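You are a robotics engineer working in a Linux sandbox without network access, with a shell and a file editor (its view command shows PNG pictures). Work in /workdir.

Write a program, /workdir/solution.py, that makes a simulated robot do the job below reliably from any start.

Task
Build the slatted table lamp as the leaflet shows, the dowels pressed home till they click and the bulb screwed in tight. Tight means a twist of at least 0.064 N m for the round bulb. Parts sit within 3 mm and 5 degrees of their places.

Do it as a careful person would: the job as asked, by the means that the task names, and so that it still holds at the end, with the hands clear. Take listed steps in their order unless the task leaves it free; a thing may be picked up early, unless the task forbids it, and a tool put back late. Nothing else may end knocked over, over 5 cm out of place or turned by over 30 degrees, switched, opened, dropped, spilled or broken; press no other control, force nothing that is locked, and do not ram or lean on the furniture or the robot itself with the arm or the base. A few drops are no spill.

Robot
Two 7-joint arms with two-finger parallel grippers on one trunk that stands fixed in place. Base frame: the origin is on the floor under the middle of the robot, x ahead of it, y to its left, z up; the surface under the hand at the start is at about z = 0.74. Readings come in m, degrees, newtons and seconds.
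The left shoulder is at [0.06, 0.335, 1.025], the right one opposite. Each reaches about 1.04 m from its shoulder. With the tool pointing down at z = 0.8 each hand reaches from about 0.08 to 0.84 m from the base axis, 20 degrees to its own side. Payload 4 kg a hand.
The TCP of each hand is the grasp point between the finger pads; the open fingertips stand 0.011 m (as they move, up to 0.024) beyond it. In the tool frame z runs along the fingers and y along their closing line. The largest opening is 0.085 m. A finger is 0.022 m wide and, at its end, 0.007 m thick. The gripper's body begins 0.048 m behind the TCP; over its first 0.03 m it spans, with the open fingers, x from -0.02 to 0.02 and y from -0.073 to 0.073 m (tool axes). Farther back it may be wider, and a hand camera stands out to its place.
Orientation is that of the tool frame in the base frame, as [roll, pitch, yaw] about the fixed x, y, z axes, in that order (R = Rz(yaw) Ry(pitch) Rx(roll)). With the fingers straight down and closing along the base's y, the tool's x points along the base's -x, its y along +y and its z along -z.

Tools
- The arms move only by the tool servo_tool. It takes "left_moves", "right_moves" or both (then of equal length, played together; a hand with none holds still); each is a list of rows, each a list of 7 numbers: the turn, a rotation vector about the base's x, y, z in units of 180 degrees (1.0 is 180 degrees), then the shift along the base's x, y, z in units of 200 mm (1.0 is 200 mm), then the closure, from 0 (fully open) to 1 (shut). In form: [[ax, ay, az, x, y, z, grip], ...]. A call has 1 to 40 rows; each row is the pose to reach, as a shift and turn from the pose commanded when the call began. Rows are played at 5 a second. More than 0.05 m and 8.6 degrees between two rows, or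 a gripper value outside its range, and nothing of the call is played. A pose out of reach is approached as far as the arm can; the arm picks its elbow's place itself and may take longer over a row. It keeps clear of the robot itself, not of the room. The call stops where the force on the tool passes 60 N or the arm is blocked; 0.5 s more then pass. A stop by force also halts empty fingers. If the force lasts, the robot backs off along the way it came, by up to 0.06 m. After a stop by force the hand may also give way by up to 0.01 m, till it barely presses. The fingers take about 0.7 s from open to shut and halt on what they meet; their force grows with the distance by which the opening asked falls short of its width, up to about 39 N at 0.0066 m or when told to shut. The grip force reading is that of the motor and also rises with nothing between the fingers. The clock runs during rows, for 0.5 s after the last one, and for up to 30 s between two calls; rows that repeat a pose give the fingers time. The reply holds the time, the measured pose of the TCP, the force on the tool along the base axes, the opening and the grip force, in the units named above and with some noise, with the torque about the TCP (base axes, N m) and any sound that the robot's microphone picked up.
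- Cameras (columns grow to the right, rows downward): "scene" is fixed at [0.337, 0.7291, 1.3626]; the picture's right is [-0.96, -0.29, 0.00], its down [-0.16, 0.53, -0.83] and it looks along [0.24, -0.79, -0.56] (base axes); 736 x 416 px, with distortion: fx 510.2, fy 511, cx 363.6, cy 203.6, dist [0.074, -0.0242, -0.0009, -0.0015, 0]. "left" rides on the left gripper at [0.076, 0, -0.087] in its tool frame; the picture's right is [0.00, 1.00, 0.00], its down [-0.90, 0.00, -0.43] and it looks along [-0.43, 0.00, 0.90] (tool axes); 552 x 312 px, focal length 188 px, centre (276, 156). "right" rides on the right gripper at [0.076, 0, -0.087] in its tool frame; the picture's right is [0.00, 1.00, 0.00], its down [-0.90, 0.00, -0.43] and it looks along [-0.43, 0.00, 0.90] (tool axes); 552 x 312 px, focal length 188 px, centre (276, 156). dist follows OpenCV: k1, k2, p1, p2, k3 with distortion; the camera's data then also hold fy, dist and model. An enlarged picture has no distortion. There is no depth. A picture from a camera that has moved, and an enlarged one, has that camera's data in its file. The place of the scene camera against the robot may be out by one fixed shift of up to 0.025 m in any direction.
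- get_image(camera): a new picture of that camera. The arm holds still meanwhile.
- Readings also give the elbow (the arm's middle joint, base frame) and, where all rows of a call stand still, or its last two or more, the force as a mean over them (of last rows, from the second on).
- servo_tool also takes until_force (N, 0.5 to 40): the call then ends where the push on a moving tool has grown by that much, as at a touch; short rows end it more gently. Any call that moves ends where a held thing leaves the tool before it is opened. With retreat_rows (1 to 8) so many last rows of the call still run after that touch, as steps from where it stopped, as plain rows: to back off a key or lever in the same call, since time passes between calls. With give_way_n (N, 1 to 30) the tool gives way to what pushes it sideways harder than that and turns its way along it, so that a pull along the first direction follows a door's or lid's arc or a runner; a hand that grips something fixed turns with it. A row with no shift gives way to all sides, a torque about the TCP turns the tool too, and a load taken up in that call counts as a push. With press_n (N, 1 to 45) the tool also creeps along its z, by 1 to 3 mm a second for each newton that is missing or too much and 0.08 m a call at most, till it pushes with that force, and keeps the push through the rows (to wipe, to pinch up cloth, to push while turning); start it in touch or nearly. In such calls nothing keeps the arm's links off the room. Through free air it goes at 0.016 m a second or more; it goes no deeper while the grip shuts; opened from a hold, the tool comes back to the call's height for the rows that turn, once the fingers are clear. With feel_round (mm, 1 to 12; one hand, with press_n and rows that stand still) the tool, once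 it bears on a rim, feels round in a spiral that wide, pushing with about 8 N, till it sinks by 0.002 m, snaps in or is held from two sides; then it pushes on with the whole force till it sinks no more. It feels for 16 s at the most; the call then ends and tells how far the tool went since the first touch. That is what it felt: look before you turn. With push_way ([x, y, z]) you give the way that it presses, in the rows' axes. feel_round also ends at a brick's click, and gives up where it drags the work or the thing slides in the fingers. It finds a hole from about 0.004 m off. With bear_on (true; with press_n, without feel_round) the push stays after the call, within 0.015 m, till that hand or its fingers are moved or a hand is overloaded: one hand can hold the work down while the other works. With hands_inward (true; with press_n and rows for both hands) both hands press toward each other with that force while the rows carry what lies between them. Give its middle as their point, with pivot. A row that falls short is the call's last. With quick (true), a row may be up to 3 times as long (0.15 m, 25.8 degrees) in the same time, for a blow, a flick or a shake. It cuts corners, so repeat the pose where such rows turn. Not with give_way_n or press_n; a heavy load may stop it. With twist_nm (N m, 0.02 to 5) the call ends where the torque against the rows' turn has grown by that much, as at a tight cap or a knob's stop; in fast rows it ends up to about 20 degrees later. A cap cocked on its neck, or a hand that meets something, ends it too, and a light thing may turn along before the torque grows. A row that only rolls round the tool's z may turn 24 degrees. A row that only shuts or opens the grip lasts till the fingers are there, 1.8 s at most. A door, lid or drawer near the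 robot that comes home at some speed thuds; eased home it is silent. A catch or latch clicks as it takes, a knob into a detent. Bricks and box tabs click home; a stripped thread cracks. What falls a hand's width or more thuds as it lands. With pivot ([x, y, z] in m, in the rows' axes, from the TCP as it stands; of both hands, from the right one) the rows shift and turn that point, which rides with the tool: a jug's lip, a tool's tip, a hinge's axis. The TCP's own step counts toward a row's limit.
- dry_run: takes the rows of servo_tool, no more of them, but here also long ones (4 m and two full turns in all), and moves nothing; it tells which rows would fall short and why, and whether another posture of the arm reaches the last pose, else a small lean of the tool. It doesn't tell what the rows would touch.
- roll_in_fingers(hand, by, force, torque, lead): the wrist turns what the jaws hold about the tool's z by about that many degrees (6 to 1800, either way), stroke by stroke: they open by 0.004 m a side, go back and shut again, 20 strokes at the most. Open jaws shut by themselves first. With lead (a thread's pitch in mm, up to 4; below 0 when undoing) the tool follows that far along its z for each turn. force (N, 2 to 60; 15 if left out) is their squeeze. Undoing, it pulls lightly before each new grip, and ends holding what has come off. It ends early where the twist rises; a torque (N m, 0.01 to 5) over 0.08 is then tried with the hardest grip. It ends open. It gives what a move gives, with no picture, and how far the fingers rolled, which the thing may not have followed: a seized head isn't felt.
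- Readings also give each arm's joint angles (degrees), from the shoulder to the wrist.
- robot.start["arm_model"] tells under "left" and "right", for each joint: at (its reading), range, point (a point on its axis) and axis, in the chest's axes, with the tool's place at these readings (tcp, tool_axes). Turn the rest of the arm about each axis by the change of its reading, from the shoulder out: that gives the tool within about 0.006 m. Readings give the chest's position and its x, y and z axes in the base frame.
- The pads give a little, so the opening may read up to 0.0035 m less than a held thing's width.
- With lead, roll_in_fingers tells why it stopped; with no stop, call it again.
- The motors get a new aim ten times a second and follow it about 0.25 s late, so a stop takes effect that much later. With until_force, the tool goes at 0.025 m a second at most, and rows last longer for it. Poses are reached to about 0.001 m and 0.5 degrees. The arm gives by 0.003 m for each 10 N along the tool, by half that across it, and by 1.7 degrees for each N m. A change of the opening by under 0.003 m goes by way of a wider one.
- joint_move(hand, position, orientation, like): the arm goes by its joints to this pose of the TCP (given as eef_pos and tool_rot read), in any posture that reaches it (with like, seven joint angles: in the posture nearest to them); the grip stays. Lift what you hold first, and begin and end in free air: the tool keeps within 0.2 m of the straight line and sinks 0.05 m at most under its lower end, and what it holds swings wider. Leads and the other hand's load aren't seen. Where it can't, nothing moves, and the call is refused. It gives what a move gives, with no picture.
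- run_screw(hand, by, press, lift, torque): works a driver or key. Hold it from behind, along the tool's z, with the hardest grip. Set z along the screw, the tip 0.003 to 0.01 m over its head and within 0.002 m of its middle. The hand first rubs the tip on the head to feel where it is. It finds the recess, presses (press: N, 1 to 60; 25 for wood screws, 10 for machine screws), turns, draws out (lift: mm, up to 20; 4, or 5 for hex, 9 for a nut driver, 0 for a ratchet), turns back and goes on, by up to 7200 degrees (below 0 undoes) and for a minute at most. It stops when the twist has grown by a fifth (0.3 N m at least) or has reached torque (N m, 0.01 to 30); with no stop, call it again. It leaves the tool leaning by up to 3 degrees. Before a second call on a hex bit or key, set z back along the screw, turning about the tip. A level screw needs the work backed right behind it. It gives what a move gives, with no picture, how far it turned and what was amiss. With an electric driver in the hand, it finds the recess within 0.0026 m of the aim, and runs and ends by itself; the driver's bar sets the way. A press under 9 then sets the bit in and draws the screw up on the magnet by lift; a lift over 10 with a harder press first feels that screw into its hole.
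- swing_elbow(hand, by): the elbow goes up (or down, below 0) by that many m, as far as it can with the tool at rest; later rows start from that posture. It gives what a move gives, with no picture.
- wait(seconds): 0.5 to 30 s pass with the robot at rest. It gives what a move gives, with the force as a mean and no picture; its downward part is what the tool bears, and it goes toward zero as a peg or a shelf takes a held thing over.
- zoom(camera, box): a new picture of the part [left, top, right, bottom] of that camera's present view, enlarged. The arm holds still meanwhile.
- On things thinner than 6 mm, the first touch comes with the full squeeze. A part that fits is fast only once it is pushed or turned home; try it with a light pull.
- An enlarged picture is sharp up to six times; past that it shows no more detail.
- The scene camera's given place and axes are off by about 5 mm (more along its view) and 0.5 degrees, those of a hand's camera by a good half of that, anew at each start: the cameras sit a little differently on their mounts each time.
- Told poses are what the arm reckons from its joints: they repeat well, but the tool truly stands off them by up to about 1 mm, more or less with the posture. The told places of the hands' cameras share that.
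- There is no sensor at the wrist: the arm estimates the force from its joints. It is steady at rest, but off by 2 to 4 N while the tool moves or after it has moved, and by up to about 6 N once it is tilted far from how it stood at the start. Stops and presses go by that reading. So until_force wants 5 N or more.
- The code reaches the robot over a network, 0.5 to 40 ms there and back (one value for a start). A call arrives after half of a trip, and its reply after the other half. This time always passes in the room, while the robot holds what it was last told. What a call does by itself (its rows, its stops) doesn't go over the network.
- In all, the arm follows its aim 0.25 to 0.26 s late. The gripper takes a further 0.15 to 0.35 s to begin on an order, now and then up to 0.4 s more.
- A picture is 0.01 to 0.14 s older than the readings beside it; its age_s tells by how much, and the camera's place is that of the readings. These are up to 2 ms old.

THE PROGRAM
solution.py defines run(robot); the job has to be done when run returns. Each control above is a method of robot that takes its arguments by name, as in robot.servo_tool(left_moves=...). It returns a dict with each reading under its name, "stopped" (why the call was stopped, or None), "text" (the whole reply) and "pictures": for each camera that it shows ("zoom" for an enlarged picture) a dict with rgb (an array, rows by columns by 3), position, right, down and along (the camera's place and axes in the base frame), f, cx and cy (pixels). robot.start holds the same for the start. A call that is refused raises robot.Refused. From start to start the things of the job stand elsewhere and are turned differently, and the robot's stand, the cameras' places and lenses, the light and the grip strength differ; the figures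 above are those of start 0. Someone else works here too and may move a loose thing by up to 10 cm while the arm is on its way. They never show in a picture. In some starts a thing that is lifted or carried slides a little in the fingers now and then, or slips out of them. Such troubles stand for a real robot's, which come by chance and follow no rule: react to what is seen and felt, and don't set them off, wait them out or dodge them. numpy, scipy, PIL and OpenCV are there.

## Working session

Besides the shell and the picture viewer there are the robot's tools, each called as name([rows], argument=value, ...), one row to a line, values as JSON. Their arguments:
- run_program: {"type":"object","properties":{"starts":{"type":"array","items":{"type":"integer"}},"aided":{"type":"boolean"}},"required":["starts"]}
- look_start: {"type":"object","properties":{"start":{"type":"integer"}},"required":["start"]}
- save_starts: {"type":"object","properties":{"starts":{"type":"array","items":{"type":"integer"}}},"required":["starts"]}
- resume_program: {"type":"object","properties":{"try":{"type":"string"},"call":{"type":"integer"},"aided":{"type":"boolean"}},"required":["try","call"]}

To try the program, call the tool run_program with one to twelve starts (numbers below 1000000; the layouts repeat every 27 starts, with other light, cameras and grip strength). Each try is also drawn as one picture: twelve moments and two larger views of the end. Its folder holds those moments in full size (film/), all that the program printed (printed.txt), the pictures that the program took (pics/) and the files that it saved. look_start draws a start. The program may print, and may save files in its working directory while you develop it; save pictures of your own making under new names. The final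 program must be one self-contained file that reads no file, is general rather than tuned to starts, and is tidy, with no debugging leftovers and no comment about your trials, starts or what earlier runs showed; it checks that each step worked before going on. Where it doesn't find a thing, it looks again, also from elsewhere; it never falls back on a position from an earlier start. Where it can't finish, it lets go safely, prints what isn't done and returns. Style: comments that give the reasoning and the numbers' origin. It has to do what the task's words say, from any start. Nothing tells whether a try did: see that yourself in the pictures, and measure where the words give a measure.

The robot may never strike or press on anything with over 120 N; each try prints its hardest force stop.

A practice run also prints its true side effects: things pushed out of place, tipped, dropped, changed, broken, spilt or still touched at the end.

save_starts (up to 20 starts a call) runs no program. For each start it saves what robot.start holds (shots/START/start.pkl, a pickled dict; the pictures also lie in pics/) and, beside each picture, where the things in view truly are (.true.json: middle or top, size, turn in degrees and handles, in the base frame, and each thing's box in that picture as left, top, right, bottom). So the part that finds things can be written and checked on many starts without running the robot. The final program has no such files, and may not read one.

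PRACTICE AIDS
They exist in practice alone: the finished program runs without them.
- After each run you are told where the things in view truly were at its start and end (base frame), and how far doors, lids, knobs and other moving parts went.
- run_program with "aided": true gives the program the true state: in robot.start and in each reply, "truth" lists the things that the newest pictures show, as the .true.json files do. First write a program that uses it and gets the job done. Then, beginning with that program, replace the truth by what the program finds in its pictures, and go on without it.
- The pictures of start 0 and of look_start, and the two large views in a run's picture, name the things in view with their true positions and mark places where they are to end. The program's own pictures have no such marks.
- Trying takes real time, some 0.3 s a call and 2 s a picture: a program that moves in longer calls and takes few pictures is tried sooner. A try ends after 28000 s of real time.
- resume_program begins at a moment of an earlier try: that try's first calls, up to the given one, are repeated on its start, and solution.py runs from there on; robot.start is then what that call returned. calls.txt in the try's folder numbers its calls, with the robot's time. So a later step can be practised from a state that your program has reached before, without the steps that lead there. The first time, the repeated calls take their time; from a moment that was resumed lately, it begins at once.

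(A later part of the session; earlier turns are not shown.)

```bash
cd /workdir && wc -l src/*.py && cat dev/build.sh && cat src/10_head.py src/20_pose.py src/30_shapes.py
```

```text
   18 src/10_head.py
   67 src/20_pose.py
  182 src/30_shapes.py
  186 src/40_vision.py
  154 src/50_detect.py
  180 src/60_arm.py
  111 src/70_plan.py
  488 src/80_job.py
 1386 total
#!/bin/bash
cd /workdir; cat src/*.py > solution.py; [ "$1" = dev ] && cat dev/hooks.py >> solution.py; python3 -m py_compile solution.py; wc -l solution.py
from collections import namedtuple
from contextlib import suppress
from functools import cached_property, lru_cache
from itertools import combinations, islice, product

import cv2
import numpy as np
from numpy.linalg import inv, norm
from scipy.optimize import least_squares
from scipy.spatial import ConvexHull, cKDTree
from scipy.spatial.transform import Rotation

MM = 0.001
X, Y, UP = np.eye(3)
TABLE = 0.74                                # height of the table top
WORK_AREA = ((0.27, 1.0), (-0.72, 0.62))    # the part of the table that the arms can serve


# ---------------------------------------------------------------- poses (4 x 4 matrices)

def pose(xyz=(0, 0, 0), turn=(0, 0, 0)):
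    """A pose from a position and a rotation vector in degrees."""
    T = np.eye(4)
    T[:3, :3] = Rotation.from_rotvec(np.array(turn, float), degrees=True).as_matrix()
    T[:3, 3] = xyz
    return T


def flat(x, y, z, yaw=0.0):
    return pose((x, y, z), (0, 0, yaw))


def turned(axis, angle):
    return pose(turn=np.eye(3)['xyz'.index(axis)] * angle)


def raised(T, dz):
    return pose((0, 0, dz)) @ T


def apply(T, points):
    return np.asarray(points) @ T[:3, :3].T + T[:3, 3]


def rotvec(R):
    return Rotation.from_matrix(R[:3, :3]).as_rotvec(degrees=True)


def heading(v):
    return np.degrees(np.arctan2(v[..., 1], v[..., 0]))


def wrap(angle, period=360):
    return (angle + period / 2) % period - period / 2


def unit(v):
    return v / np.maximum(norm(v, axis=-1, keepdims=True), 1e-12)


def swing(a, b):
    """The rotation vector of the shortest turn from direction a to direction b."""
    axis = np.cross(a, b)
    return unit(axis) * np.degrees(np.arctan2(norm(axis), np.dot(a, b)))


def tool_pose(xyz, yaw, lean=(0, 0, 0)):
    """Fingers down and the camera's side towards yaw, then leaned by a rotation vector."""
    return pose(xyz, lean) @ turned('z', yaw) @ turned('x', 180)


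def tool_yaw(T):
    """The yaw that tool_pose was given; also for an array of poses."""
    return np.degrees(np.arctan2(T[..., 1, 0] + T[..., 0, 1], T[..., 0, 0] - T[..., 1, 1]))


def tool_lean(T):
    return swing(-UP, T[:3, 2])


def backed(T, distance):
    """A tool pose drawn back along the fingers."""
    return T @ pose((0, 0, -distance))


# ---------------------------------------------------------------- shapes

def block(x, y, z):
    """Corners of a box; each side is a (from, to) in mm, or a size about the origin."""
    return MM * np.array(list(product(*[s if np.ndim(s) else (-s / 2, s / 2) for s in (x, y, z)])))


def circle(radius, z, centre=(0, 0), count=24):
    a = np.arange(count) * 2 * np.pi / count
    return MM * np.c_[centre[0] + radius * np.cos(a), centre[1] + radius * np.sin(a), 0 * a + z]


def lathe(*profile):
    """Corners of a round body from its (radius, height) pairs in mm."""
    return np.vstack([circle(radius, z) for radius, z in profile])


def chop(pairs, step=5 * MM):
    """Lines, given by their ends, cut into short pieces: an array of pieces x 2 x 3."""
    cuts = [np.linspace(a, b, max(1, round(norm(b - a) / step)) + 1) for a, b in pairs]
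    return np.concatenate([np.stack([c[:-1], c[1:]], 1) for c in cuts])


def loop(corners):
    return chop(zip(corners, np.roll(corners, 1, 0)))


def box_edges(corners):
    return chop((a, b) for a, b in combinations(corners, 2) if np.sum(a != b) == 1)


def hole_rims(centres, radius, *heights):
    return [loop(circle(radius, z, centre, 12)) for centre in centres for z in heights]


class Shape:
    """Convex solids, which hide and obstruct, and the sharp edges that show on them.

    The outline of a round solid depends on the viewpoint, so it is worked out per picture.
    """

    def __init__(self, name, blocks=(), rounds=(), edges=()):
        self.name, self.blocks, self.rounds, self.solids = name, blocks, rounds, [*blocks, *rounds]
        self.edges = np.concatenate([np.zeros((0, 2, 3)), *edges])
        hulls = [ConvexHull(corners) for corners in self.solids]
        self.planes = [np.unique(hull.equations.round(6), axis=0) for hull in hulls]
        skin = np.vstack([chop(hull.points[np.vstack([hull.simplices[:, :2], hull.simplices[:, 1:]])])
                          .reshape(-1, 3) for hull in hulls] + self.solids)
        self.skin = skin[np.unique((skin / (3 * MM)).round(), axis=0, return_index=True)[1]]
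        self.corners = np.vstack(self.solids)
        self.middle = (self.corners.min(0) + self.corners.max(0)) / 2
        self.radius = norm(self.corners - self.middle, axis=1).max()

    def plus(self, other, T):
        """This shape with another one built in at the pose T."""
        return Shape(self.name, [*self.blocks, *[apply(T, c) for c in other.blocks]],
                     [*self.rounds, *[apply(T, c) for c in other.rounds]],
                     [self.edges, apply(T, other.edges)])


class Thing:
    """A shape at a pose in the base frame."""

    def __init__(self, shape, T):
        self.shape, self.T = shape, T

    @property
    def name(self):
        return self.shape.name

    @property
    def skin(self):
        return apply(self.T, self.shape.skin)

    @property
    def middle(self):
        return apply(self.T, self.shape.middle)

    @property
    def corners(self):
        return apply(self.T, self.shape.corners)

    def lines(self, eye):
        """Pieces of the sharp edges and of the outlines seen from eye, hidden ones included."""
        pieces = [apply(self.T, self.shape.edges)]
        for corners in self.shape.rounds:
            corners = apply(self.T, corners)
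            view = apply(inv(pose(eye, swing(UP, unit(corners.mean(0) - eye)))), corners)
            rim = cv2.convexHull(np.float32(view[:, :2] / view[:, 2:]), returnPoints=False)
            pieces.append(loop(corners[rim[:, 0]]))
        return np.concatenate(pieces)

    def hides(self, points, eye, grow):
        """Which points this thing, grown all round, hides. The lens's own housing doesn't."""
        local = inv(self.T)
        far = apply(local, points)
        near = apply(local, eye + 0.03 * unit(points - eye))
        hidden = np.zeros(len(points), bool)
        passing = norm(np.cross(unit(near - far), self.shape.middle - far), axis=1)
        rays = np.flatnonzero(passing < self.shape.radius + grow)
        for planes in self.shape.planes if len(rays) else ():
            # A ray hits a convex solid if it has entered every face before it leaves one.
            a, b = (end[rays] @ planes[:, :3].T + planes[:, 3] - grow for end in (far, near))
            crossing = a / np.where(a == b, 1e-12, a - b)
            enters = np.where(a >= b, crossing, 0).max(1, initial=0)
            leaves = np.where(a < b, crossing, 1).min(1, initial=1)
            hidden[rays] |= enters < leaves
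        return hidden

    def distance(self, points):
        """Least distance of the points from this thing; short rather than long at corners."""
        local = apply(inv(self.T), points)
        local = local[norm(local - self.shape.middle, axis=1) < self.shape.radius + FAR]
        return min((local @ planes[:, :3].T + planes[:, 3]).max(1).min(initial=FAR)
                   for planes in self.shape.planes)


def upright(thing):
    return abs(thing.T[2, 2]) > 0.9


FAR = 0.07      # gaps wider than this are not told apart


def gap(thing, others):
    """The narrowest gap between a thing and the others; below zero where they overlap."""
    gaps, skin = [FAR], thing.skin
    for other in others:
        if norm(other.middle - thing.middle) < other.shape.radius + thing.shape.radius + FAR:
            gaps += [other.distance(skin), thing.distance(other.skin)]
    return min(gaps)


def slat(name, length):
    body, holes = block(length, 24, (0, 22)), [(s * (length / 2 - 17), 0) for s in (-1, 1)]
    return Shape(name, [body], edges=[box_edges(body), *hole_rims(holes, 5.6, 0, 22)])


# The kit, measured in close-up pictures (mm). A part's origin is the middle of its underside.
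HOLES = list(product((-65, 65), (-45, 45)))
BASE = Shape('base', [block(176, 136, (0, 26))], [lathe((24, 26), (24, 33)), lathe((17, 26), (17, 56))],
             [box_edges(block(176, 136, (0, 26))), *hole_rims(HOLES, 5.2, 26)])
DOWEL = Shape('dowel', rounds=[lathe((3.8, 0), (5, 1.5), (5, 128.5), (3.8, 130))])
BULB = Shape('bulb', rounds=[
    lathe(*[(20 * np.cos(a), 52 + 20 * np.sin(a)) for a in np.radians(range(-50, 90, 15))]),
    lathe((12.7, 0), (12.7, 20), (14.5, 36))])
TUBE = Shape('tube shade', rounds=[lathe((28, 0), (28, 104))],
             edges=[loop(circle(r, z)) for r in (24.8, 28) for z in (0, 104)])
LONG, SHORT = slat('long slat', 164), slat('short slat', 124)
FRAME = Shape('frame', [block(164, side, (0, 18)) for side in ((-62, -34), (34, 62))]
              + [block(side, 124, (0, 18)) for side in ((-82, -54), (54, 82))],
              edges=[box_edges(block(164, 124, (0, 18))), box_edges(block(108, 68, (0, 18))),
                     *hole_rims(HOLES, 5.6, 0, 18)])

ROUND = (DOWEL, BULB, TUBE)
RACK = Shape('rack', [block(250, 52, (0, 26))], edges=[box_edges(block(250, 52, (0, 26)))])


def fingertip(opening):
    """How far the fingertips stand beyond the TCP: each finger swings on a 57 mm link."""
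    return np.sqrt(0.0571 ** 2 - (opening / 2 - 0.0049) ** 2) - 0.032


@lru_cache(None)
def gripper(opening_mm):
    """The hand in its tool frame, from the data sheet and side views by the other hand (mm)."""
    pad, tip = opening_mm / 2, fingertip(opening_mm * MM) / MM
    pieces = [
        [block(22, (pad, pad + 7), (tip - 40, tip)), block(22, (pad, pad + 13), (tip - 40, tip - 10))],
        [block(39, (pad + 1, pad + 13), (tip - 48, tip - 40)), block(39, (6, 19), (-88, -78))],
        [block(27, (pad + 7, pad + 28), (tip - 54, tip - 45)), block(27, (30, 69), (-82, -70))]]
    fingers = [np.vstack(piece) * (1, side, 1) for piece in pieces for side in (-1, 1)]
    palm = np.vstack([block(30, 44, (-60, -50)), block(34, 92, (-105, -80))])
    return Shape('hand', fingers + [
        palm, lathe((42, -100), (45, -300))[::2], block((-57, -30), 40, (-130, -85)),
        block((55, 100), 40, (-125, -85)), block((30, 85), 100, (-185, -135))])


def hand_at(T, opening):
    return Thing(gripper(round(opening / MM)), T)
```

```bash
cd /workdir && cat src/40_vision.py src/50_detect.py
```

```text
# ---------------------------------------------------------------- fitting shapes to pictures

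EDGE = 0.12     # a step in colour of this share of the brightness is an edge rather than grain


class Picture:
    """A hand camera's picture. in_front is the hand and its load as they stood for it."""

    def __init__(self, data, arm, in_front):
        self.rgb, self.arm, self.in_front = np.float32(data['rgb']), arm, in_front
        self.f, self.centre = data['f'], np.array([data['cx'], data['cy']])
        self.size = np.array(self.rgb.shape[1::-1])
        self.told = pose(data['position'])
        self.told[:3, :3] = np.transpose([data[axis] for axis in ('right', 'down', 'along')])
        # Brightness and two colour differences; red against green tells wood from the table.
        mix = np.float32([[1 / 3, 1 / 3, 1 / 3], [2, -2, 0], [0, -1, 1]])
        self.colour = cv2.GaussianBlur(self.rgb @ mix.T, (0, 0), 0.6)

    @property
    def T(self):
        return self.told @ self.arm.mount

    def project(self, points, T=None):
        local = apply(inv(self.T if T is None else T), points)
        return self.centre + self.f * local[..., :2] / np.maximum(local[..., 2:], 1e-3)

    def shows(self, points, others=()):
        """Which points lie within the picture and behind none of the others."""
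        pixels = self.project(points)
        shown = ((pixels > 2) & (pixels < self.size - 3)).all(-1)
        for other in others:
            shown &= ~other.hides(points, self.T[:3, 3], 1.5 * MM)
        return shown

    @cached_property
    def foreground(self):
        """Per pixel: +1 on a thing, -1 on the table, 0 where the hand is in the way.

        Every part is redder than the table, in shadow and in glare too; white parts that
        burn out lose their colour, but are far brighter.
        """
        u, v = np.meshgrid(*[np.arange(1.5, n, 4) for n in self.size])
        rays = np.stack([u - self.centre[0], v - self.centre[1], 0 * u + self.f], -1) @ self.T[:3, :3].T
        eye = self.T[:3, 3]
        spots = (eye + rays * (eye[2] - TABLE) / np.maximum(-rays[..., 2:], 1)).reshape(-1, 3)
        hand = np.any([thing.hides(spots, eye, 2 * MM) for thing in self.in_front], 0)
        table = (~hand & inside(spots)).reshape(u.shape)
        logs = np.log(cv2.GaussianBlur(self.rgb, (0, 0), 0.8) + 8)
        red, bright = logs[..., 0] - logs[..., 1], logs.mean(2)
        red, bright = (a - np.percentile(a[2::4, 2::4][table], 40) for a in (red, bright))
        sure = np.clip(np.maximum((red - 0.06) / 0.03, (bright - 0.55) / 0.1), -1, 1)
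        return np.float32(sure * cv2.resize(np.float32(~hand).reshape(u.shape), self.size))


def inside(points, margin=0.0):
    low, high = np.transpose(WORK_AREA)
    return ((points[..., :2] > low + margin) & (points[..., :2] < high - margin)).all(-1)


class Trace:
    """The lines of a thing that a picture should show, and the edges that it does show there."""

    def __init__(self, thing, picture, others):
        self.picture, eye = picture, picture.T[:3, 3]
        lines = thing.lines(eye)
        length = norm(np.diff(picture.project(lines), axis=1)[:, 0], axis=1)
        lines = lines[picture.shows(lines.mean(1)) & (length > 1)]
        # Shrunk, a thing doesn't hide its own edges; grown, another one hides doubtful ones.
        for other in {thing, *others, *picture.in_front}:
            lines = lines[~other.hides(lines.mean(1), eye, -0.5 * MM if other is thing else 1.5 * MM)]
        self.lines, self.points = lines, lines.mean(1)
        self.mm = MM * picture.f / norm(self.points - eye, axis=1)      # pixels per mm

    def scan(self, shift, reach):
        """Edge strength across each shifted line, in half pixels as far as reach pixels."""
        a, b = self.picture.project(apply(shift, self.lines)).transpose(1, 0, 2)
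        self.pixels, self.normals = (a + b) / 2, unit(b - a)[:, ::-1] * (1, -1)
        steps = np.arange(-2 * np.ceil(reach) - 2, 2 * np.ceil(reach) + 3) / 2
        across = self.normals[:, None] * steps[:, None]
        colour = np.mean([cv2.remap(self.picture.colour, np.float32((a + w * (b - a))[:, None] + across),
                                    None, cv2.INTER_LINEAR, borderMode=cv2.BORDER_REPLICATE)
                          for w in (1 / 6, 1 / 2, 5 / 6)], 0)
        brightness = colour[..., :1].mean(1) + 15
        return steps[2:-2], norm(colour[:, 4:] - colour[:, :-4], axis=2) / brightness

    def offsets(self, shift, camera=None):
        """How far the shifted lines stand across those of the last scan, in pixels."""
        pixels = self.picture.project(apply(shift, self.points), camera)
        return np.sum((pixels - self.pixels) * self.normals, 1)

    def match(self, shift, gate):
        """Pair each shifted line with the best edge within about gate mm, if there is one."""
        width = np.maximum(gate * self.mm, 1.2)[:, None]
        steps, strength = self.scan(shift, width.max() + 1)
        before, here, after = strength[:, :-2], strength[:, 1:-1], strength[:, 2:]
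        where = steps[1:-1] + (after - before) / np.maximum(4 * (2 * here - before - after), 1e-6)
        peak = (here >= before) & (here > after) & (here > EDGE) & (np.abs(where) < width)
        merit = np.where(peak, here / (here + EDGE) * (1 - 0.5 * (where / width) ** 2), 0)
        self.found = peak.any(1)
        self.edges = where[np.arange(len(where)), merit.argmax(1)]

    def misfit(self, shift, camera=None):
        """Distances from the paired edges, in units of their scatter (0.4 pixels + 0.2 mm)."""
        return ((self.offsets(shift, camera) - self.edges) / (0.4 + 0.2 * self.mm))[self.found]


def freedoms(frame, names, lever):
    """A function from numbers (mm) to a small motion along (xyz) and about (XYZ) frame's axes.

    A turn is counted by the way that it moves a point lever metres from the frame's origin.
    """
    columns, back = ['xyzXYZ'.index(name) for name in names], inv(frame)

    def motion(numbers):
        twist = np.zeros(6)
        twist[columns] = MM * np.asarray(numbers)
        return frame @ pose(twist[:3], np.degrees(twist[3:] / lever)) @ back

    motion.count = len(columns)
    return motion


def sliding(thing):
    """What a thing on the table can do. Turning a round one about its axis changes nothing."""
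    on_end = thing.shape in ROUND and upright(thing)
    return freedoms(pose(thing.middle), 'xy' if on_end else 'xyZ', thing.shape.radius)


def fit(thing, pictures, others, motion, reach):
    """Find the motion, of up to reach mm, that lays a thing's lines on the edges seen.

    Returns the motion, the share of the lines that then lie on an edge, and their number.
    """
    traces = [Trace(thing, picture, others) for picture in pictures]
    traces = [trace for trace in traces if len(trace.lines) > 3]
    numbers = np.zeros(motion.count)
    if not traces:
        return np.eye(4), 0.0, 0
    # Parallel edges lie a few mm apart, so a whole grid of the first three freedoms is tried.
    searched = np.eye(motion.count)[:3]
    while reach > 1.5:
        step = reach / 7
        grid = step * (np.indices([15] * len(searched)).reshape(len(searched), -1).T - 7)
        votes = -1e-3 * norm(grid, axis=1)
        for trace in traces:
            steps, strength = trace.scan(motion(numbers), 1.8 * reach * trace.mm.max())
            slack = 1 + 2 * round(step * trace.mm.mean())
            strength = cv2.dilate(np.float32(strength ** 2 / (strength ** 2 + EDGE ** 2)), np.ones((1, slack)))
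            rates = np.array([trace.offsets(motion(numbers + one)) for one in searched])
            cells = np.clip(2 * (grid @ rates - steps[0]) + 0.5, 0, len(steps) - 1).astype(int)
            votes += strength[np.arange(len(strength)), cells].sum(1)
        numbers, reach = numbers + grid[votes.argmax()] @ searched, 1.5 * step
    # Then each line is drawn to its edge; what the picture leaves open stays as it is.
    for gate in (1.5, 0.8):
        start = numbers
        for trace in traces:
            trace.match(motion(start), gate)
        numbers = start + least_squares(
            lambda more: np.concatenate([more, *[t.misfit(motion(start + more)) for t in traces]]),
            0 * start, loss='cauchy', max_nfev=8).x
    for trace in traces:
        trace.match(motion(numbers), 0.8)
    found = np.concatenate([trace.found for trace in traces])
    return motion(numbers), found.mean(), len(found)


def calibrate(arm, pictures, thing):
    """Find how the camera sits on its mount, from views of one thing from several sides.

    The told place is out by some 3 mm and 0.3 degrees: hence the lever of 3 mm / 0.3 degrees.
    """
    slide, mount = sliding(thing), freedoms(np.eye(4), 'xyzXYZ', 0.57)
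    arm.mount, numbers = np.eye(4), np.zeros(9)
    traces = [Trace(thing, picture, []) for picture in pictures]
    shifts = [fit(thing, [picture], [], slide, 12)[0] for picture in pictures]
    for gate in (2.0, 1.2, 1.0):
        for trace, shift in zip(traces, shifts):
            trace.match(shift, gate)
        numbers = least_squares(lambda n: np.concatenate(
            [n[:6]] + [t.misfit(slide(n[6:]), t.picture.told @ mount(n[:6])) for t in traces]),
            numbers, loss='soft_l1', f_scale=2).x
        arm.mount, shifts = mount(numbers[:6]), [slide(numbers[6:])] * len(traces)
    thing.T = shifts[0] @ thing.T
    return np.concatenate([trace.found for trace in traces]).mean()


# ---------------------------------------------------------------- finding things on the table

CELL = 3 * MM
GRID = np.stack(np.meshgrid(*[np.arange(*span, CELL) for span in WORK_AREA], [0.0], indexing='ij'), -1)[:, :, 0]


def lying(shape, axis, angle):
    """The pose of a shape tipped over, resting on z = 0 with its middle over the origin."""
    tipped = Thing(shape, turned(axis, angle))
    return pose((*-tipped.middle[:2], -tipped.corners[:, 2].min())) @ tipped.T


# How each thing can rest, the heights (mm) at which it then fills its footprint, and the turn
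# after which it looks the same. The first posture is the one in which it is delivered; the
# second base is for a half-built lamp. Big things come first, as small ones fit onto them too.
POSTURES = {
    'base': [(np.eye(4), (0, 26), 180), (turned('z', 180), (0, 26), 180)],
    'rack': [(np.eye(4), (0, 26), 180)],
    'frame': [(np.eye(4), (0, 18), 180)],
    'tube shade': [(np.eye(4), (0, 104), 0), (lying(TUBE, 'y', 90), (26,), 180)],
    'long slat': [(np.eye(4), (0, 22), 180), (lying(LONG, 'x', 90), (0, 22), 180)],
    'short slat': [(np.eye(4), (0, 22), 180), (lying(SHORT, 'x', 90), (0, 22), 180)],
    'bulb': [(np.eye(4), (52,), 0), (lying(BULB, 'y', 82), (18,), 360)],
    'dowel': [(pose((0, 0, 6 * MM)), (70, 128), 0), (lying(DOWEL, 'y', 90), (5,), 180)],
}


def plan_view(pictures, heights, known):
    """Per cell of the table: towards +1 if something fills it at all these heights, else -1.

    Where a known thing covers the view, that is weak evidence that nothing else is there.
    """
    total, weight = 0.0, 1e-3
    for picture in pictures:
        seen = picture.foreground.copy()
        for thing in known:
            for corners in thing.shape.solids:
                corners = apply(thing.T, corners)
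                if picture.shows(corners).any():
                    outline = cv2.convexHull(np.int32(picture.project(corners).clip(-3000, 3000).round()))
                    cv2.polylines(cv2.fillConvexPoly(seen, outline, -0.3), [outline], True, -0.3, 3)
        layers = [cv2.remap(seen, np.float32(picture.project(GRID + UP * (TABLE + h * MM))),
                            None, cv2.INTER_LINEAR) for h in heights]
        # Steep views count most: flat ones are coarse, and tall things cover much of them.
        steep = unit(picture.T[:3, 3] - GRID - UP * TABLE)[..., 2] ** 4
        total = total + steep * np.min(layers, 0)
        weight = weight + steep * np.abs(np.min(layers, 0))
    return np.float32(total / (weight + 0.05))


def footprint(thing):
    """The cells round the origin that a thing covers."""
    half = int(norm(thing.corners[:, :2], axis=1).max() / CELL) + 5
    mask = np.zeros((2 * half + 1,) * 2, np.uint8)
    for corners in thing.shape.solids:
        cells = apply(thing.T, corners)[:, 1::-1] / CELL * 8 + half * 8 + 3.5
        mask = np.maximum(mask, cv2.resize(cv2.fillConvexPoly(
            np.zeros(np.multiply(mask.shape, 8), np.uint8), cv2.convexHull(np.int32(cells.round())), 255),
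            mask.shape, interpolation=cv2.INTER_AREA))
    return np.float32(mask) / 255


def likely_places(shape, posture, pictures, known):
    """Where a footprint is filled and the 9 mm round it are bare table, the best first."""
    rest, heights, period = posture
    plan = plan_view(pictures, heights, [k for k in known if (shape, k.shape) != (DOWEL, RACK)])
    yaws, scores = np.arange(0, period or 1, 5), []
    for yaw in yaws:
        core = footprint(Thing(shape, turned('z', yaw) @ rest))
        band = cv2.dilate(core, cv2.getStructuringElement(cv2.MORPH_ELLIPSE, (7, 7))) - core
        scores.append(cv2.filter2D(plan, -1, (core / core.sum() - band / band.sum()) / 2,
                                   borderType=cv2.BORDER_CONSTANT))
    best, turn = np.max(scores, 0), np.argmax(scores, 0)
    peaks = np.argwhere((best == cv2.dilate(best, np.ones((5, 5)))) & (best > 0.25))
    for cell in sorted(map(tuple, peaks), key=lambda cell: -best[cell]):
        yield Thing(shape, flat(*GRID[cell][:2], TABLE, yaws[turn[cell]]) @ rest)


def emptiness(thing, picture):
    """The share of a thing's skin in view through which the picture shows the table."""
    skin = thing.skin
    pixels = picture.project(skin[picture.shows(skin, picture.in_front)]).round().astype(int)
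    seen = cv2.dilate(picture.foreground, np.ones((3, 3)))[pixels[:, 1], pixels[:, 0]]
    return np.sum(seen < -0.8) / max(len(seen), 0.3 * len(skin))


def judge(thing, pictures, known):
    """Fit a guess to the two pictures that show it best; returns the evidence for it, or 0."""
    shown = {p: p.shows(thing.skin[::5], [*known, *p.in_front]).mean() for p in pictures}
    if max(shown.values()) < 0.5:
        return 0
    views = sorted(pictures, key=lambda p: shown[p] / norm(p.T[:3, 3] - thing.middle) ** 3)[-2:]
    shift, share, count = fit(thing, views, known, sliding(thing), 10)
    thing.T = shift @ thing.T
    real = share > 0.68 and count > 12 and max(emptiness(thing, view) for view in views) < 0.14
    return (share - 0.55) * count if real else 0


def overlap(a, b):
    """Whether the footprints of two things share more than rough fits may (150 mm2)."""
    outlines = [[cv2.convexHull(np.float32(apply(thing.T, corners)[:, :2] / MM))
                 for corners in thing.shape.solids] for thing in (a, b)]
    return any(cv2.intersectConvexConvex(p, q)[0] > 150 for p, q in product(*outlines))


def room_for(thing, known, clutter):
    """Things don't overlap, but for a standing dowel, which needs a hole on the rack's axis."""
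    near = [k for k in known if norm(k.middle - thing.middle) < k.shape.radius + thing.shape.radius]
    if thing.shape is DOWEL and upright(thing):
        return gap(thing, [k for k in near if k.shape is not RACK]) > 10 * MM and any(
            (np.abs(apply(inv(k.T), thing.middle)[:2]) < (0.12, 0.008)).all()
            for k in near if k.shape is RACK)
    return (not any(overlap(thing, k) for k in near)
            and (norm(clutter[:, :2] - thing.middle[:2], axis=1) > 9 * MM).all())


def discover(shapes, pictures, known, clutter):
    """Look in wide pictures for things of these shapes, beside those that are known.

    Fallen things are looked for only once the clutter is mapped, as it has look-alikes.
    """
    found = []
    for name, postures in POSTURES.items():
        wanted, guesses = [shape for shape in shapes if shape.name == name], []
        for posture in postures[:2 if len(clutter) else 1] if wanted else ():
            places = likely_places(wanted[0], posture, pictures, known + found)
            guesses += islice((g for g in places if room_for(g, known + found, clutter)), 4 * len(wanted) + 6)
        # From afar a slat on its side looks much like an upright one, which is the likelier.
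        merits = [judge(guess, pictures, known + found) * (1 if upright(guess) else 0.7)
                  for guess in guesses]
        for i in np.argsort(merits)[::-1]:
            if wanted and merits[i] > 0 and room_for(guesses[i], known + found, clutter):
                found.append(guesses[i])
                wanted.pop()
    return found


def map_clutter(pictures, known):
    """Points that fill whatever is neither bare table nor a known thing.

    Its height can't be seen. The tallest such thing is the leaflet, which leans back from its
    foot, rising 1.3 mm per mm to 0.25 m; all clutter is taken to do so, from 20 mm on.
    """
    taken = cv2.morphologyEx(np.uint8(plan_view(pictures, (0,), known) > -0.05),
                             cv2.MORPH_OPEN, np.ones((5, 5)))
    depth = np.zeros(taken.shape)
    for row in range(1, len(taken)):
        depth[row] = taken[row] * (depth[row - 1] + CELL)
    cells, tops = GRID[::3, ::3][taken[::3, ::3] > 0], depth[::3, ::3][taken[::3, ::3] > 0]
    tops = np.minimum(0.02 + 1.3 * tops, 0.25)
    return np.vstack([(cells + UP * (TABLE + tops - down)[:, None])[tops > down]
                      for down in np.arange(0, 0.25, 0.02)])
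```

```bash
cd /workdir && cat src/60_arm.py src/70_plan.py
```

```text
# ---------------------------------------------------------------- one arm

WRIST = 0.3095      # from the wrist's centre to the TCP, by the arm model
REACH = 0.72        # from shoulder to wrist; the arm is straight at 0.735
SAFE = TABLE + 0.16     # 20 mm over the dowels' tips, the highest point of the work
TOUCH = 6           # N; the force estimate wanders by up to 4 N on the move
WIDE = 0.085        # the largest opening


class Trouble(Exception):
    """Something went otherwise than planned; a new look and a new try may mend it."""


class Arm:
    """An arm with its gripper and camera. load is the thing held, grasp its pose in the hand."""

    def __init__(self, robot, readings, name):
        self.robot, self.readings, self.name = robot, readings, name
        self.side = 1 if name == 'left' else -1
        self.shoulder = np.array([0.06, self.side * 0.335, 1.025])
        self.closure, self.heard = 0.0, ''
        self.load = self.grasp = self.width = None
        self.mount = np.eye(4)
        self.first = Picture(readings['pictures'][name], self, [])
        self.lens = inv(self.T) @ self.first.told

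    @property
    def T(self):
        T = pose(self.readings[self.name + '_eef_pos'])
        T[:3, :3] = Rotation.from_euler('xyz', self.readings[self.name + '_tool_rot'], True).as_matrix()
        return T

    @property
    def opening(self):
        return np.clip(self.readings[self.name + '_grip_width'], 0, WIDE)

    def call(self, tool, **arguments):
        """Use one of the robot's tools, and keep track of the load and of what was heard."""
        reply = getattr(self.robot, tool)(**arguments)
        self.readings.update(reply)
        self.heard += ''.join(line for line in reply['text'].splitlines() if line.startswith('heard'))
        if self.load:
            self.load.T = self.T @ self.grasp
            if self.opening < self.width - 5 * MM:
                raise Trouble(f'the {self.load.name} slipped out of the fingers')
        return reply

    # Reach

    def wrist(self, T):
        return T[..., :3, 3] - WRIST * T[..., :3, 2] - self.shoulder

    def easy_yaw(self, T):
        """The tool's yaw at which the last joint is at zero; the elbow's swing adds 20 degrees."""
        return heading(self.wrist(T)) - 20 * self.side

    def strain(self, T, rise, most_lean):
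        """How awkward an array of tool poses is; infinite where the arm can't rise from one."""
        wrist = self.wrist(T)
        reach = np.maximum(norm(wrist, axis=-1), norm(wrist + rise * UP, axis=-1))
        twist = np.abs(wrap(tool_yaw(T) - self.easy_yaw(T)))
        lean = np.degrees(np.arccos(np.clip(-T[..., 2, 2], -1, 1)))
        across = 0.335 - self.side * T[..., 1, 3]
        # The last joint ends at 175 degrees; the trunk and the parked arm need room too.
        possible = (reach < REACH) & (twist < 140) & (lean < most_lean) & (wrist[..., 0] > 0.15) & (across < 0.56)
        cost = (lean / 20) ** 2 + (twist / 170) ** 2 + (np.maximum(reach - 0.66, 0) / 0.08) ** 2
        return np.where(possible, cost + np.abs(across), np.inf)

    def lifted(self, T, height):
        """T, raised till hand and load clear a height, and leaned as far as the reach demands."""
        body = hand_at(np.eye(4), self.opening).corners
        if self.load:
            body = np.vstack([body, apply(self.grasp, self.load.shape.corners)])
        for _ in range(120):
            T = raised(T, max(0, height - apply(T, body)[:, 2].min()))
            if norm(self.wrist(T)) < REACH:
                break
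            T = pose(T[:3, 3], 0.5 * unit(np.cross(T[:3, 2], self.wrist(T)))) @ pose(-T[:3, 3]) @ T
        return T

    # Motion

    def play(self, poses, **options):
        """Send poses as rows, the last one thrice so that the arm settles. Tells why it stopped."""
        poses, start = [*poses, poses[-1], poses[-1]], self.T
        while poses:
            some, poses = poses[:40], poses[40:]
            rows = [[*rotvec(T @ inv(start)) / 180, *(T - start)[:3, 3] / 0.2, self.closure] for T in some]
            stopped = self.call('servo_tool', **{self.name + '_moves': np.array(rows).tolist()}, **options)['stopped']
            if stopped:
                return stopped
            start = some[-1]
        return None

    def glide(self, goal, turn=None, height=None):
        """Go in free air, gently at both ends; turn is the change of yaw if not the shortest."""
        start = self.T
        way, lean = (goal - start)[:3, 3], tool_lean(goal) - tool_lean(start)
        turn = wrap(tool_yaw(goal) - tool_yaw(start)) if turn is None else turn
        # The middle rows are 1.5 times the mean, and must keep under 0.05 m and 8.6 degrees.
        effort = max(norm(way) / 0.042, (abs(turn) + norm(lean)) / 7.5)
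        if effort < 0.008:
            return
        steps = np.linspace(0, 1, int(1.5 * effort) + 3)[1:]
        poses = [tool_pose(start[:3, 3] + s * way, tool_yaw(start) + s * turn, tool_lean(start) + s * lean)
                 for s in steps * steps * (3 - 2 * steps)]
        if self.play(poses if height is None else [self.lifted(T, height) for T in poses]):
            raise Trouble(f'the {self.name} arm was stopped on its way')

    def settle(self, goal):
        """Glide to a pose, take out the millimetre that the arm leaves, and check that it is there."""
        self.glide(goal)
        self.glide(goal)
        if norm((self.T - goal)[:3, 3]) > 3 * MM or norm(rotvec(self.T @ inv(goal))) > 2:
            raise Trouble(f'the {self.name} arm fell short of a pose')

    def feel(self, goal, force=TOUCH, step=5 * MM):
        """Go slowly in a straight line; tells whether the hand got there without a touch."""
        start = self.T
        way, turn = (goal - start)[:3, 3], rotvec(goal @ inv(start))
        steps = np.linspace(0, 1, int(max(norm(way) / step, norm(turn) / 3)) + 2)[1:]
        return not self.play([pose(start[:3, 3] + s * way, s * turn) @ pose(-start[:3, 3]) @ start
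                              for s in steps], until_force=force)

    def travel(self, goal, height=SAFE):
        """Rise to clear a height, and cross over to above goal, turning the way that the wrist can."""
        start, end = self.lifted(self.T, height), self.lifted(goal, height)
        self.glide(start)
        # A load swings wide as it turns, so it crosses well in front of the leaflet.
        front = 0.66 if self.load and norm((end - start)[:2, 3]) > 0.1 else np.inf
        near_start, near_end = (pose(X * min(0, front - T[0, 3])) @ T for T in (start, end))
        self.glide(near_start)
        about = self.easy_yaw(self.T) - self.side * self.readings[self.name + '_joint angles'][6]
        now = about + wrap(tool_yaw(self.T) - about)
        then = self.easy_yaw(end) + wrap(tool_yaw(end) - self.easy_yaw(end))
        self.glide(near_end, then - now, height)
        self.glide(end)

    def park(self):
        self.travel(tool_pose((0.36, self.side * 0.48, 1.05), 0))

    def fingers(self, opening):
        """Set the opening; 0 is the full grip."""
        self.closure = 1 - min(opening, WIDE) / WIDE
        self.play([self.T])

    def let_go(self):
        """Open by 3.5 mm a side: enough to come free, and little enough for the room at hand."""
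        self.load = None
        self.fingers(self.width + 7 * MM)

    # Camera

    def photo(self, points=None):
        """A wide picture, or one enlarged (six times at most) to show the points and 12 mm more."""
        if points is None:
            data = self.call('get_image', camera=self.name)['pictures'][self.name]
        else:
            size = self.first.size
            points = np.vstack([points + 12 * MM * side for side in (X, -X, Y, -Y)])
            pixels = self.first.project(points, self.T @ self.lens @ self.mount).clip(0, size)
            low, high = pixels.min(0), pixels.max(0)
            half = size * max(*(high - low) / size, 1 / 6) / 2
            middle = np.clip((low + high) / 2, half, size - half)
            data = self.call('zoom', camera=self.name, box=np.r_[middle - half, middle + half].tolist())
            data = data['pictures']['zoom']
        held = [Thing(self.load.shape, self.load.T)] if self.load else []
        return Picture(data, self, [hand_at(self.T, self.opening), *held])

    def look_at(self, spot, height, yaw):
        """Hold the camera at a height over the table, with a spot in the clear part of its view."""
        T = tool_pose((*spot[:2], TABLE + height), yaw)
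        for _ in range(3):
            # Between the picture's top and the fingertips, the middle lies 7 degrees inward.
            sight = T[:3, :3] @ (-0.12, 0, 1)
            T[:3, 3] = (*spot[:2], TABLE) + sight * height / sight[2] - T[:3, :3] @ self.lens[:3, 3]
            T = self.lifted(T, SAFE)
        self.travel(T)


# ---------------------------------------------------------------- choosing a grasp

PAD = 12 * MM       # how far behind the fingertips the gripped point lies


def slat_grips(offsets):
    return [((side * x, 0, 11), axis, width, cost) for x, cost in offsets for side in {1, -1 if x else 1}
            for axis, width in ((Y, 24), (UP, 22))]


# Per part: the point gripped (mm), the axis gripped along (None: any across a round part), the
# width (mm) and a cost. A long slat is best held off its middle, or the knuckles meet the shade.
GRIPS = {
    'base': [((0, 0, 48), None, 34, 0)],
    'dowel': [((0, 0, z), None, 10, 0) for z in (19, 111)],
    'bulb': [((0, 0, 48), None, 40, 0)],
    'tube shade': [((0, 0, z), None, 56, 0) for z in (16, 88)],
    'long slat': slat_grips([(42, 0), (54, 0.4), (30, 0.6), (0, 0.8), (68, 1.5)]),
    'short slat': slat_grips([(0, 0), (15, 0.3), (30, 0.6), (48, 1.5)]),
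    'frame': [((68 * side, y, 9), X, 28, abs(y) / 40) for side in (-1, 1) for y in (0, -18, 18)]
             + [((x, 48 * side, 9), Y, 28, 1) for side in (-1, 1) for x in (0, -36, 36)],
}

# hand: the tool's pose in the part's frame; held: the part's pose in the hand once gripped.
Grasp = namedtuple('Grasp', 'hand held width cost')
Plan = namedtuple('Plan', 'arm thing grasp spare goal')


def grasps(thing):
    """All ways to take a thing as it rests now."""
    top = thing.corners[:, 2].max()
    for point, axis, width, cost in GRIPS[thing.name]:
        point, width = apply(thing.T, MM * np.array(point)), MM * width
        if axis is not None:
            closing = thing.T[:3, :3] @ axis
        else:
            closing = np.cross(thing.T[:3, 2], UP)
        if point[2] < top - 0.03 or abs(closing[2]) > 0.5:
            continue
        yaws = range(0, 360, 15) if norm(closing) < 0.5 else heading(closing) + np.array([-90, 90])
        # Leaning sideways gains reach; flat pads then tilt the part square with themselves.
        rolls = (0,) if axis is None else (0, -8, 8, -16, 16)
        fingers = gripper(round(width / MM) + 14).corners, gripper(round(width / MM)).corners
        for yaw, pitch in product(yaws, (0, -10, 10, -20, 20, -35, 35, -45, 45, -55, 55)):
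            square = tool_pose(point, yaw) @ turned('y', pitch)
            for roll in rolls:
                T = backed(square @ turned('x', roll), fingertip(width) - PAD)
                lowest = min(apply(T, corners)[:, 2].min() for corners in fingers)
                rise = max(0, TABLE + 3.5 * MM - lowest)
                if rise < PAD:
                    held = pose(apply(inv(raised(T, rise)), point) * (1, 0, 1)) @ inv(square) @ thing.T
                    # The camera sees no farther out than 14 degrees, and should see the part's end.
                    corners = apply(held, thing.shape.corners) - (0.076, 0, -0.087)
                    blind = thing.name != 'base' and (corners[:, 0] > 0.2 * corners[:, 2]).any()
                    yield Grasp(inv(thing.T) @ raised(T, rise), held, width, cost + abs(roll) / 16 + blind)


def flips(shape):
    """Bulb and base have a right way up; the other parts are the same turned over."""
    over = pose(2 * shape.middle) @ turned('x', 180)
    return [np.eye(4)] if shape.name in ('base', 'bulb') else [np.eye(4), over]


def least_drop(T, width, obstacles, most):
    """How far above T the hand must stay to open clear of the obstacles; None if over most."""
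    def free(drop):
        hand = hand_at(raised(T, drop), width + 7 * MM)
        return hand.corners[:, 2].min() > TABLE + 2 * MM and gap(hand, obstacles) > 1 * MM

    if free(0):
        return 0.0
    if most == 0 or not free(most):
        return None
    low, high = 0.0, most
    while high - low > 1.5 * MM:
        middle = (low + high) / 2
        low, high = (low, middle) if free(middle) else (middle, high)
    return high


def plan(arms, thing, goals, others, clutter, spare, rise=0.03, drop=0.0, lean=58):
    """The easiest way to carry a thing to one of the goal poses, or None.

    The fingers come down spare wider than the thing. At the goal the hand must be able to
    rise by rise, may let go drop too high, and leans by less than lean.
    """
    options = list(grasps(thing))
    if not options:
        return None
    goals = np.array([goal @ flip for goal in goals for flip in flips(thing.shape)])
    picks = thing.T @ np.array([grasp.hand for grasp in options])
    places = goals @ inv(np.array([grasp.held for grasp in options]))[:, None]
    costs = np.array([(arm.strain(picks, 0.03, 58) + [grasp.cost for grasp in options])[:, None]
                      + arm.strain(places, rise, lean) for arm in arms])

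    @lru_cache(None)
    def can_pick(i):
        hand = hand_at(picks[i], options[i].width + spare)
        return min(gap(hand, [thing, *others]), hand.distance(clutter)) > spare / 2 - 4 * MM

    tries = 0
    for a, i, j in zip(*np.unravel_index(costs.argsort(axis=None), costs.shape)):
        if costs[a, i, j] == np.inf or tries > 150:
            break
        if can_pick(i):
            tries += 1
            if least_drop(places[i, j], options[i].width, others, drop) is not None:
                return Plan(arms[a], thing, options[i], spare, goals[j])
    return None
```

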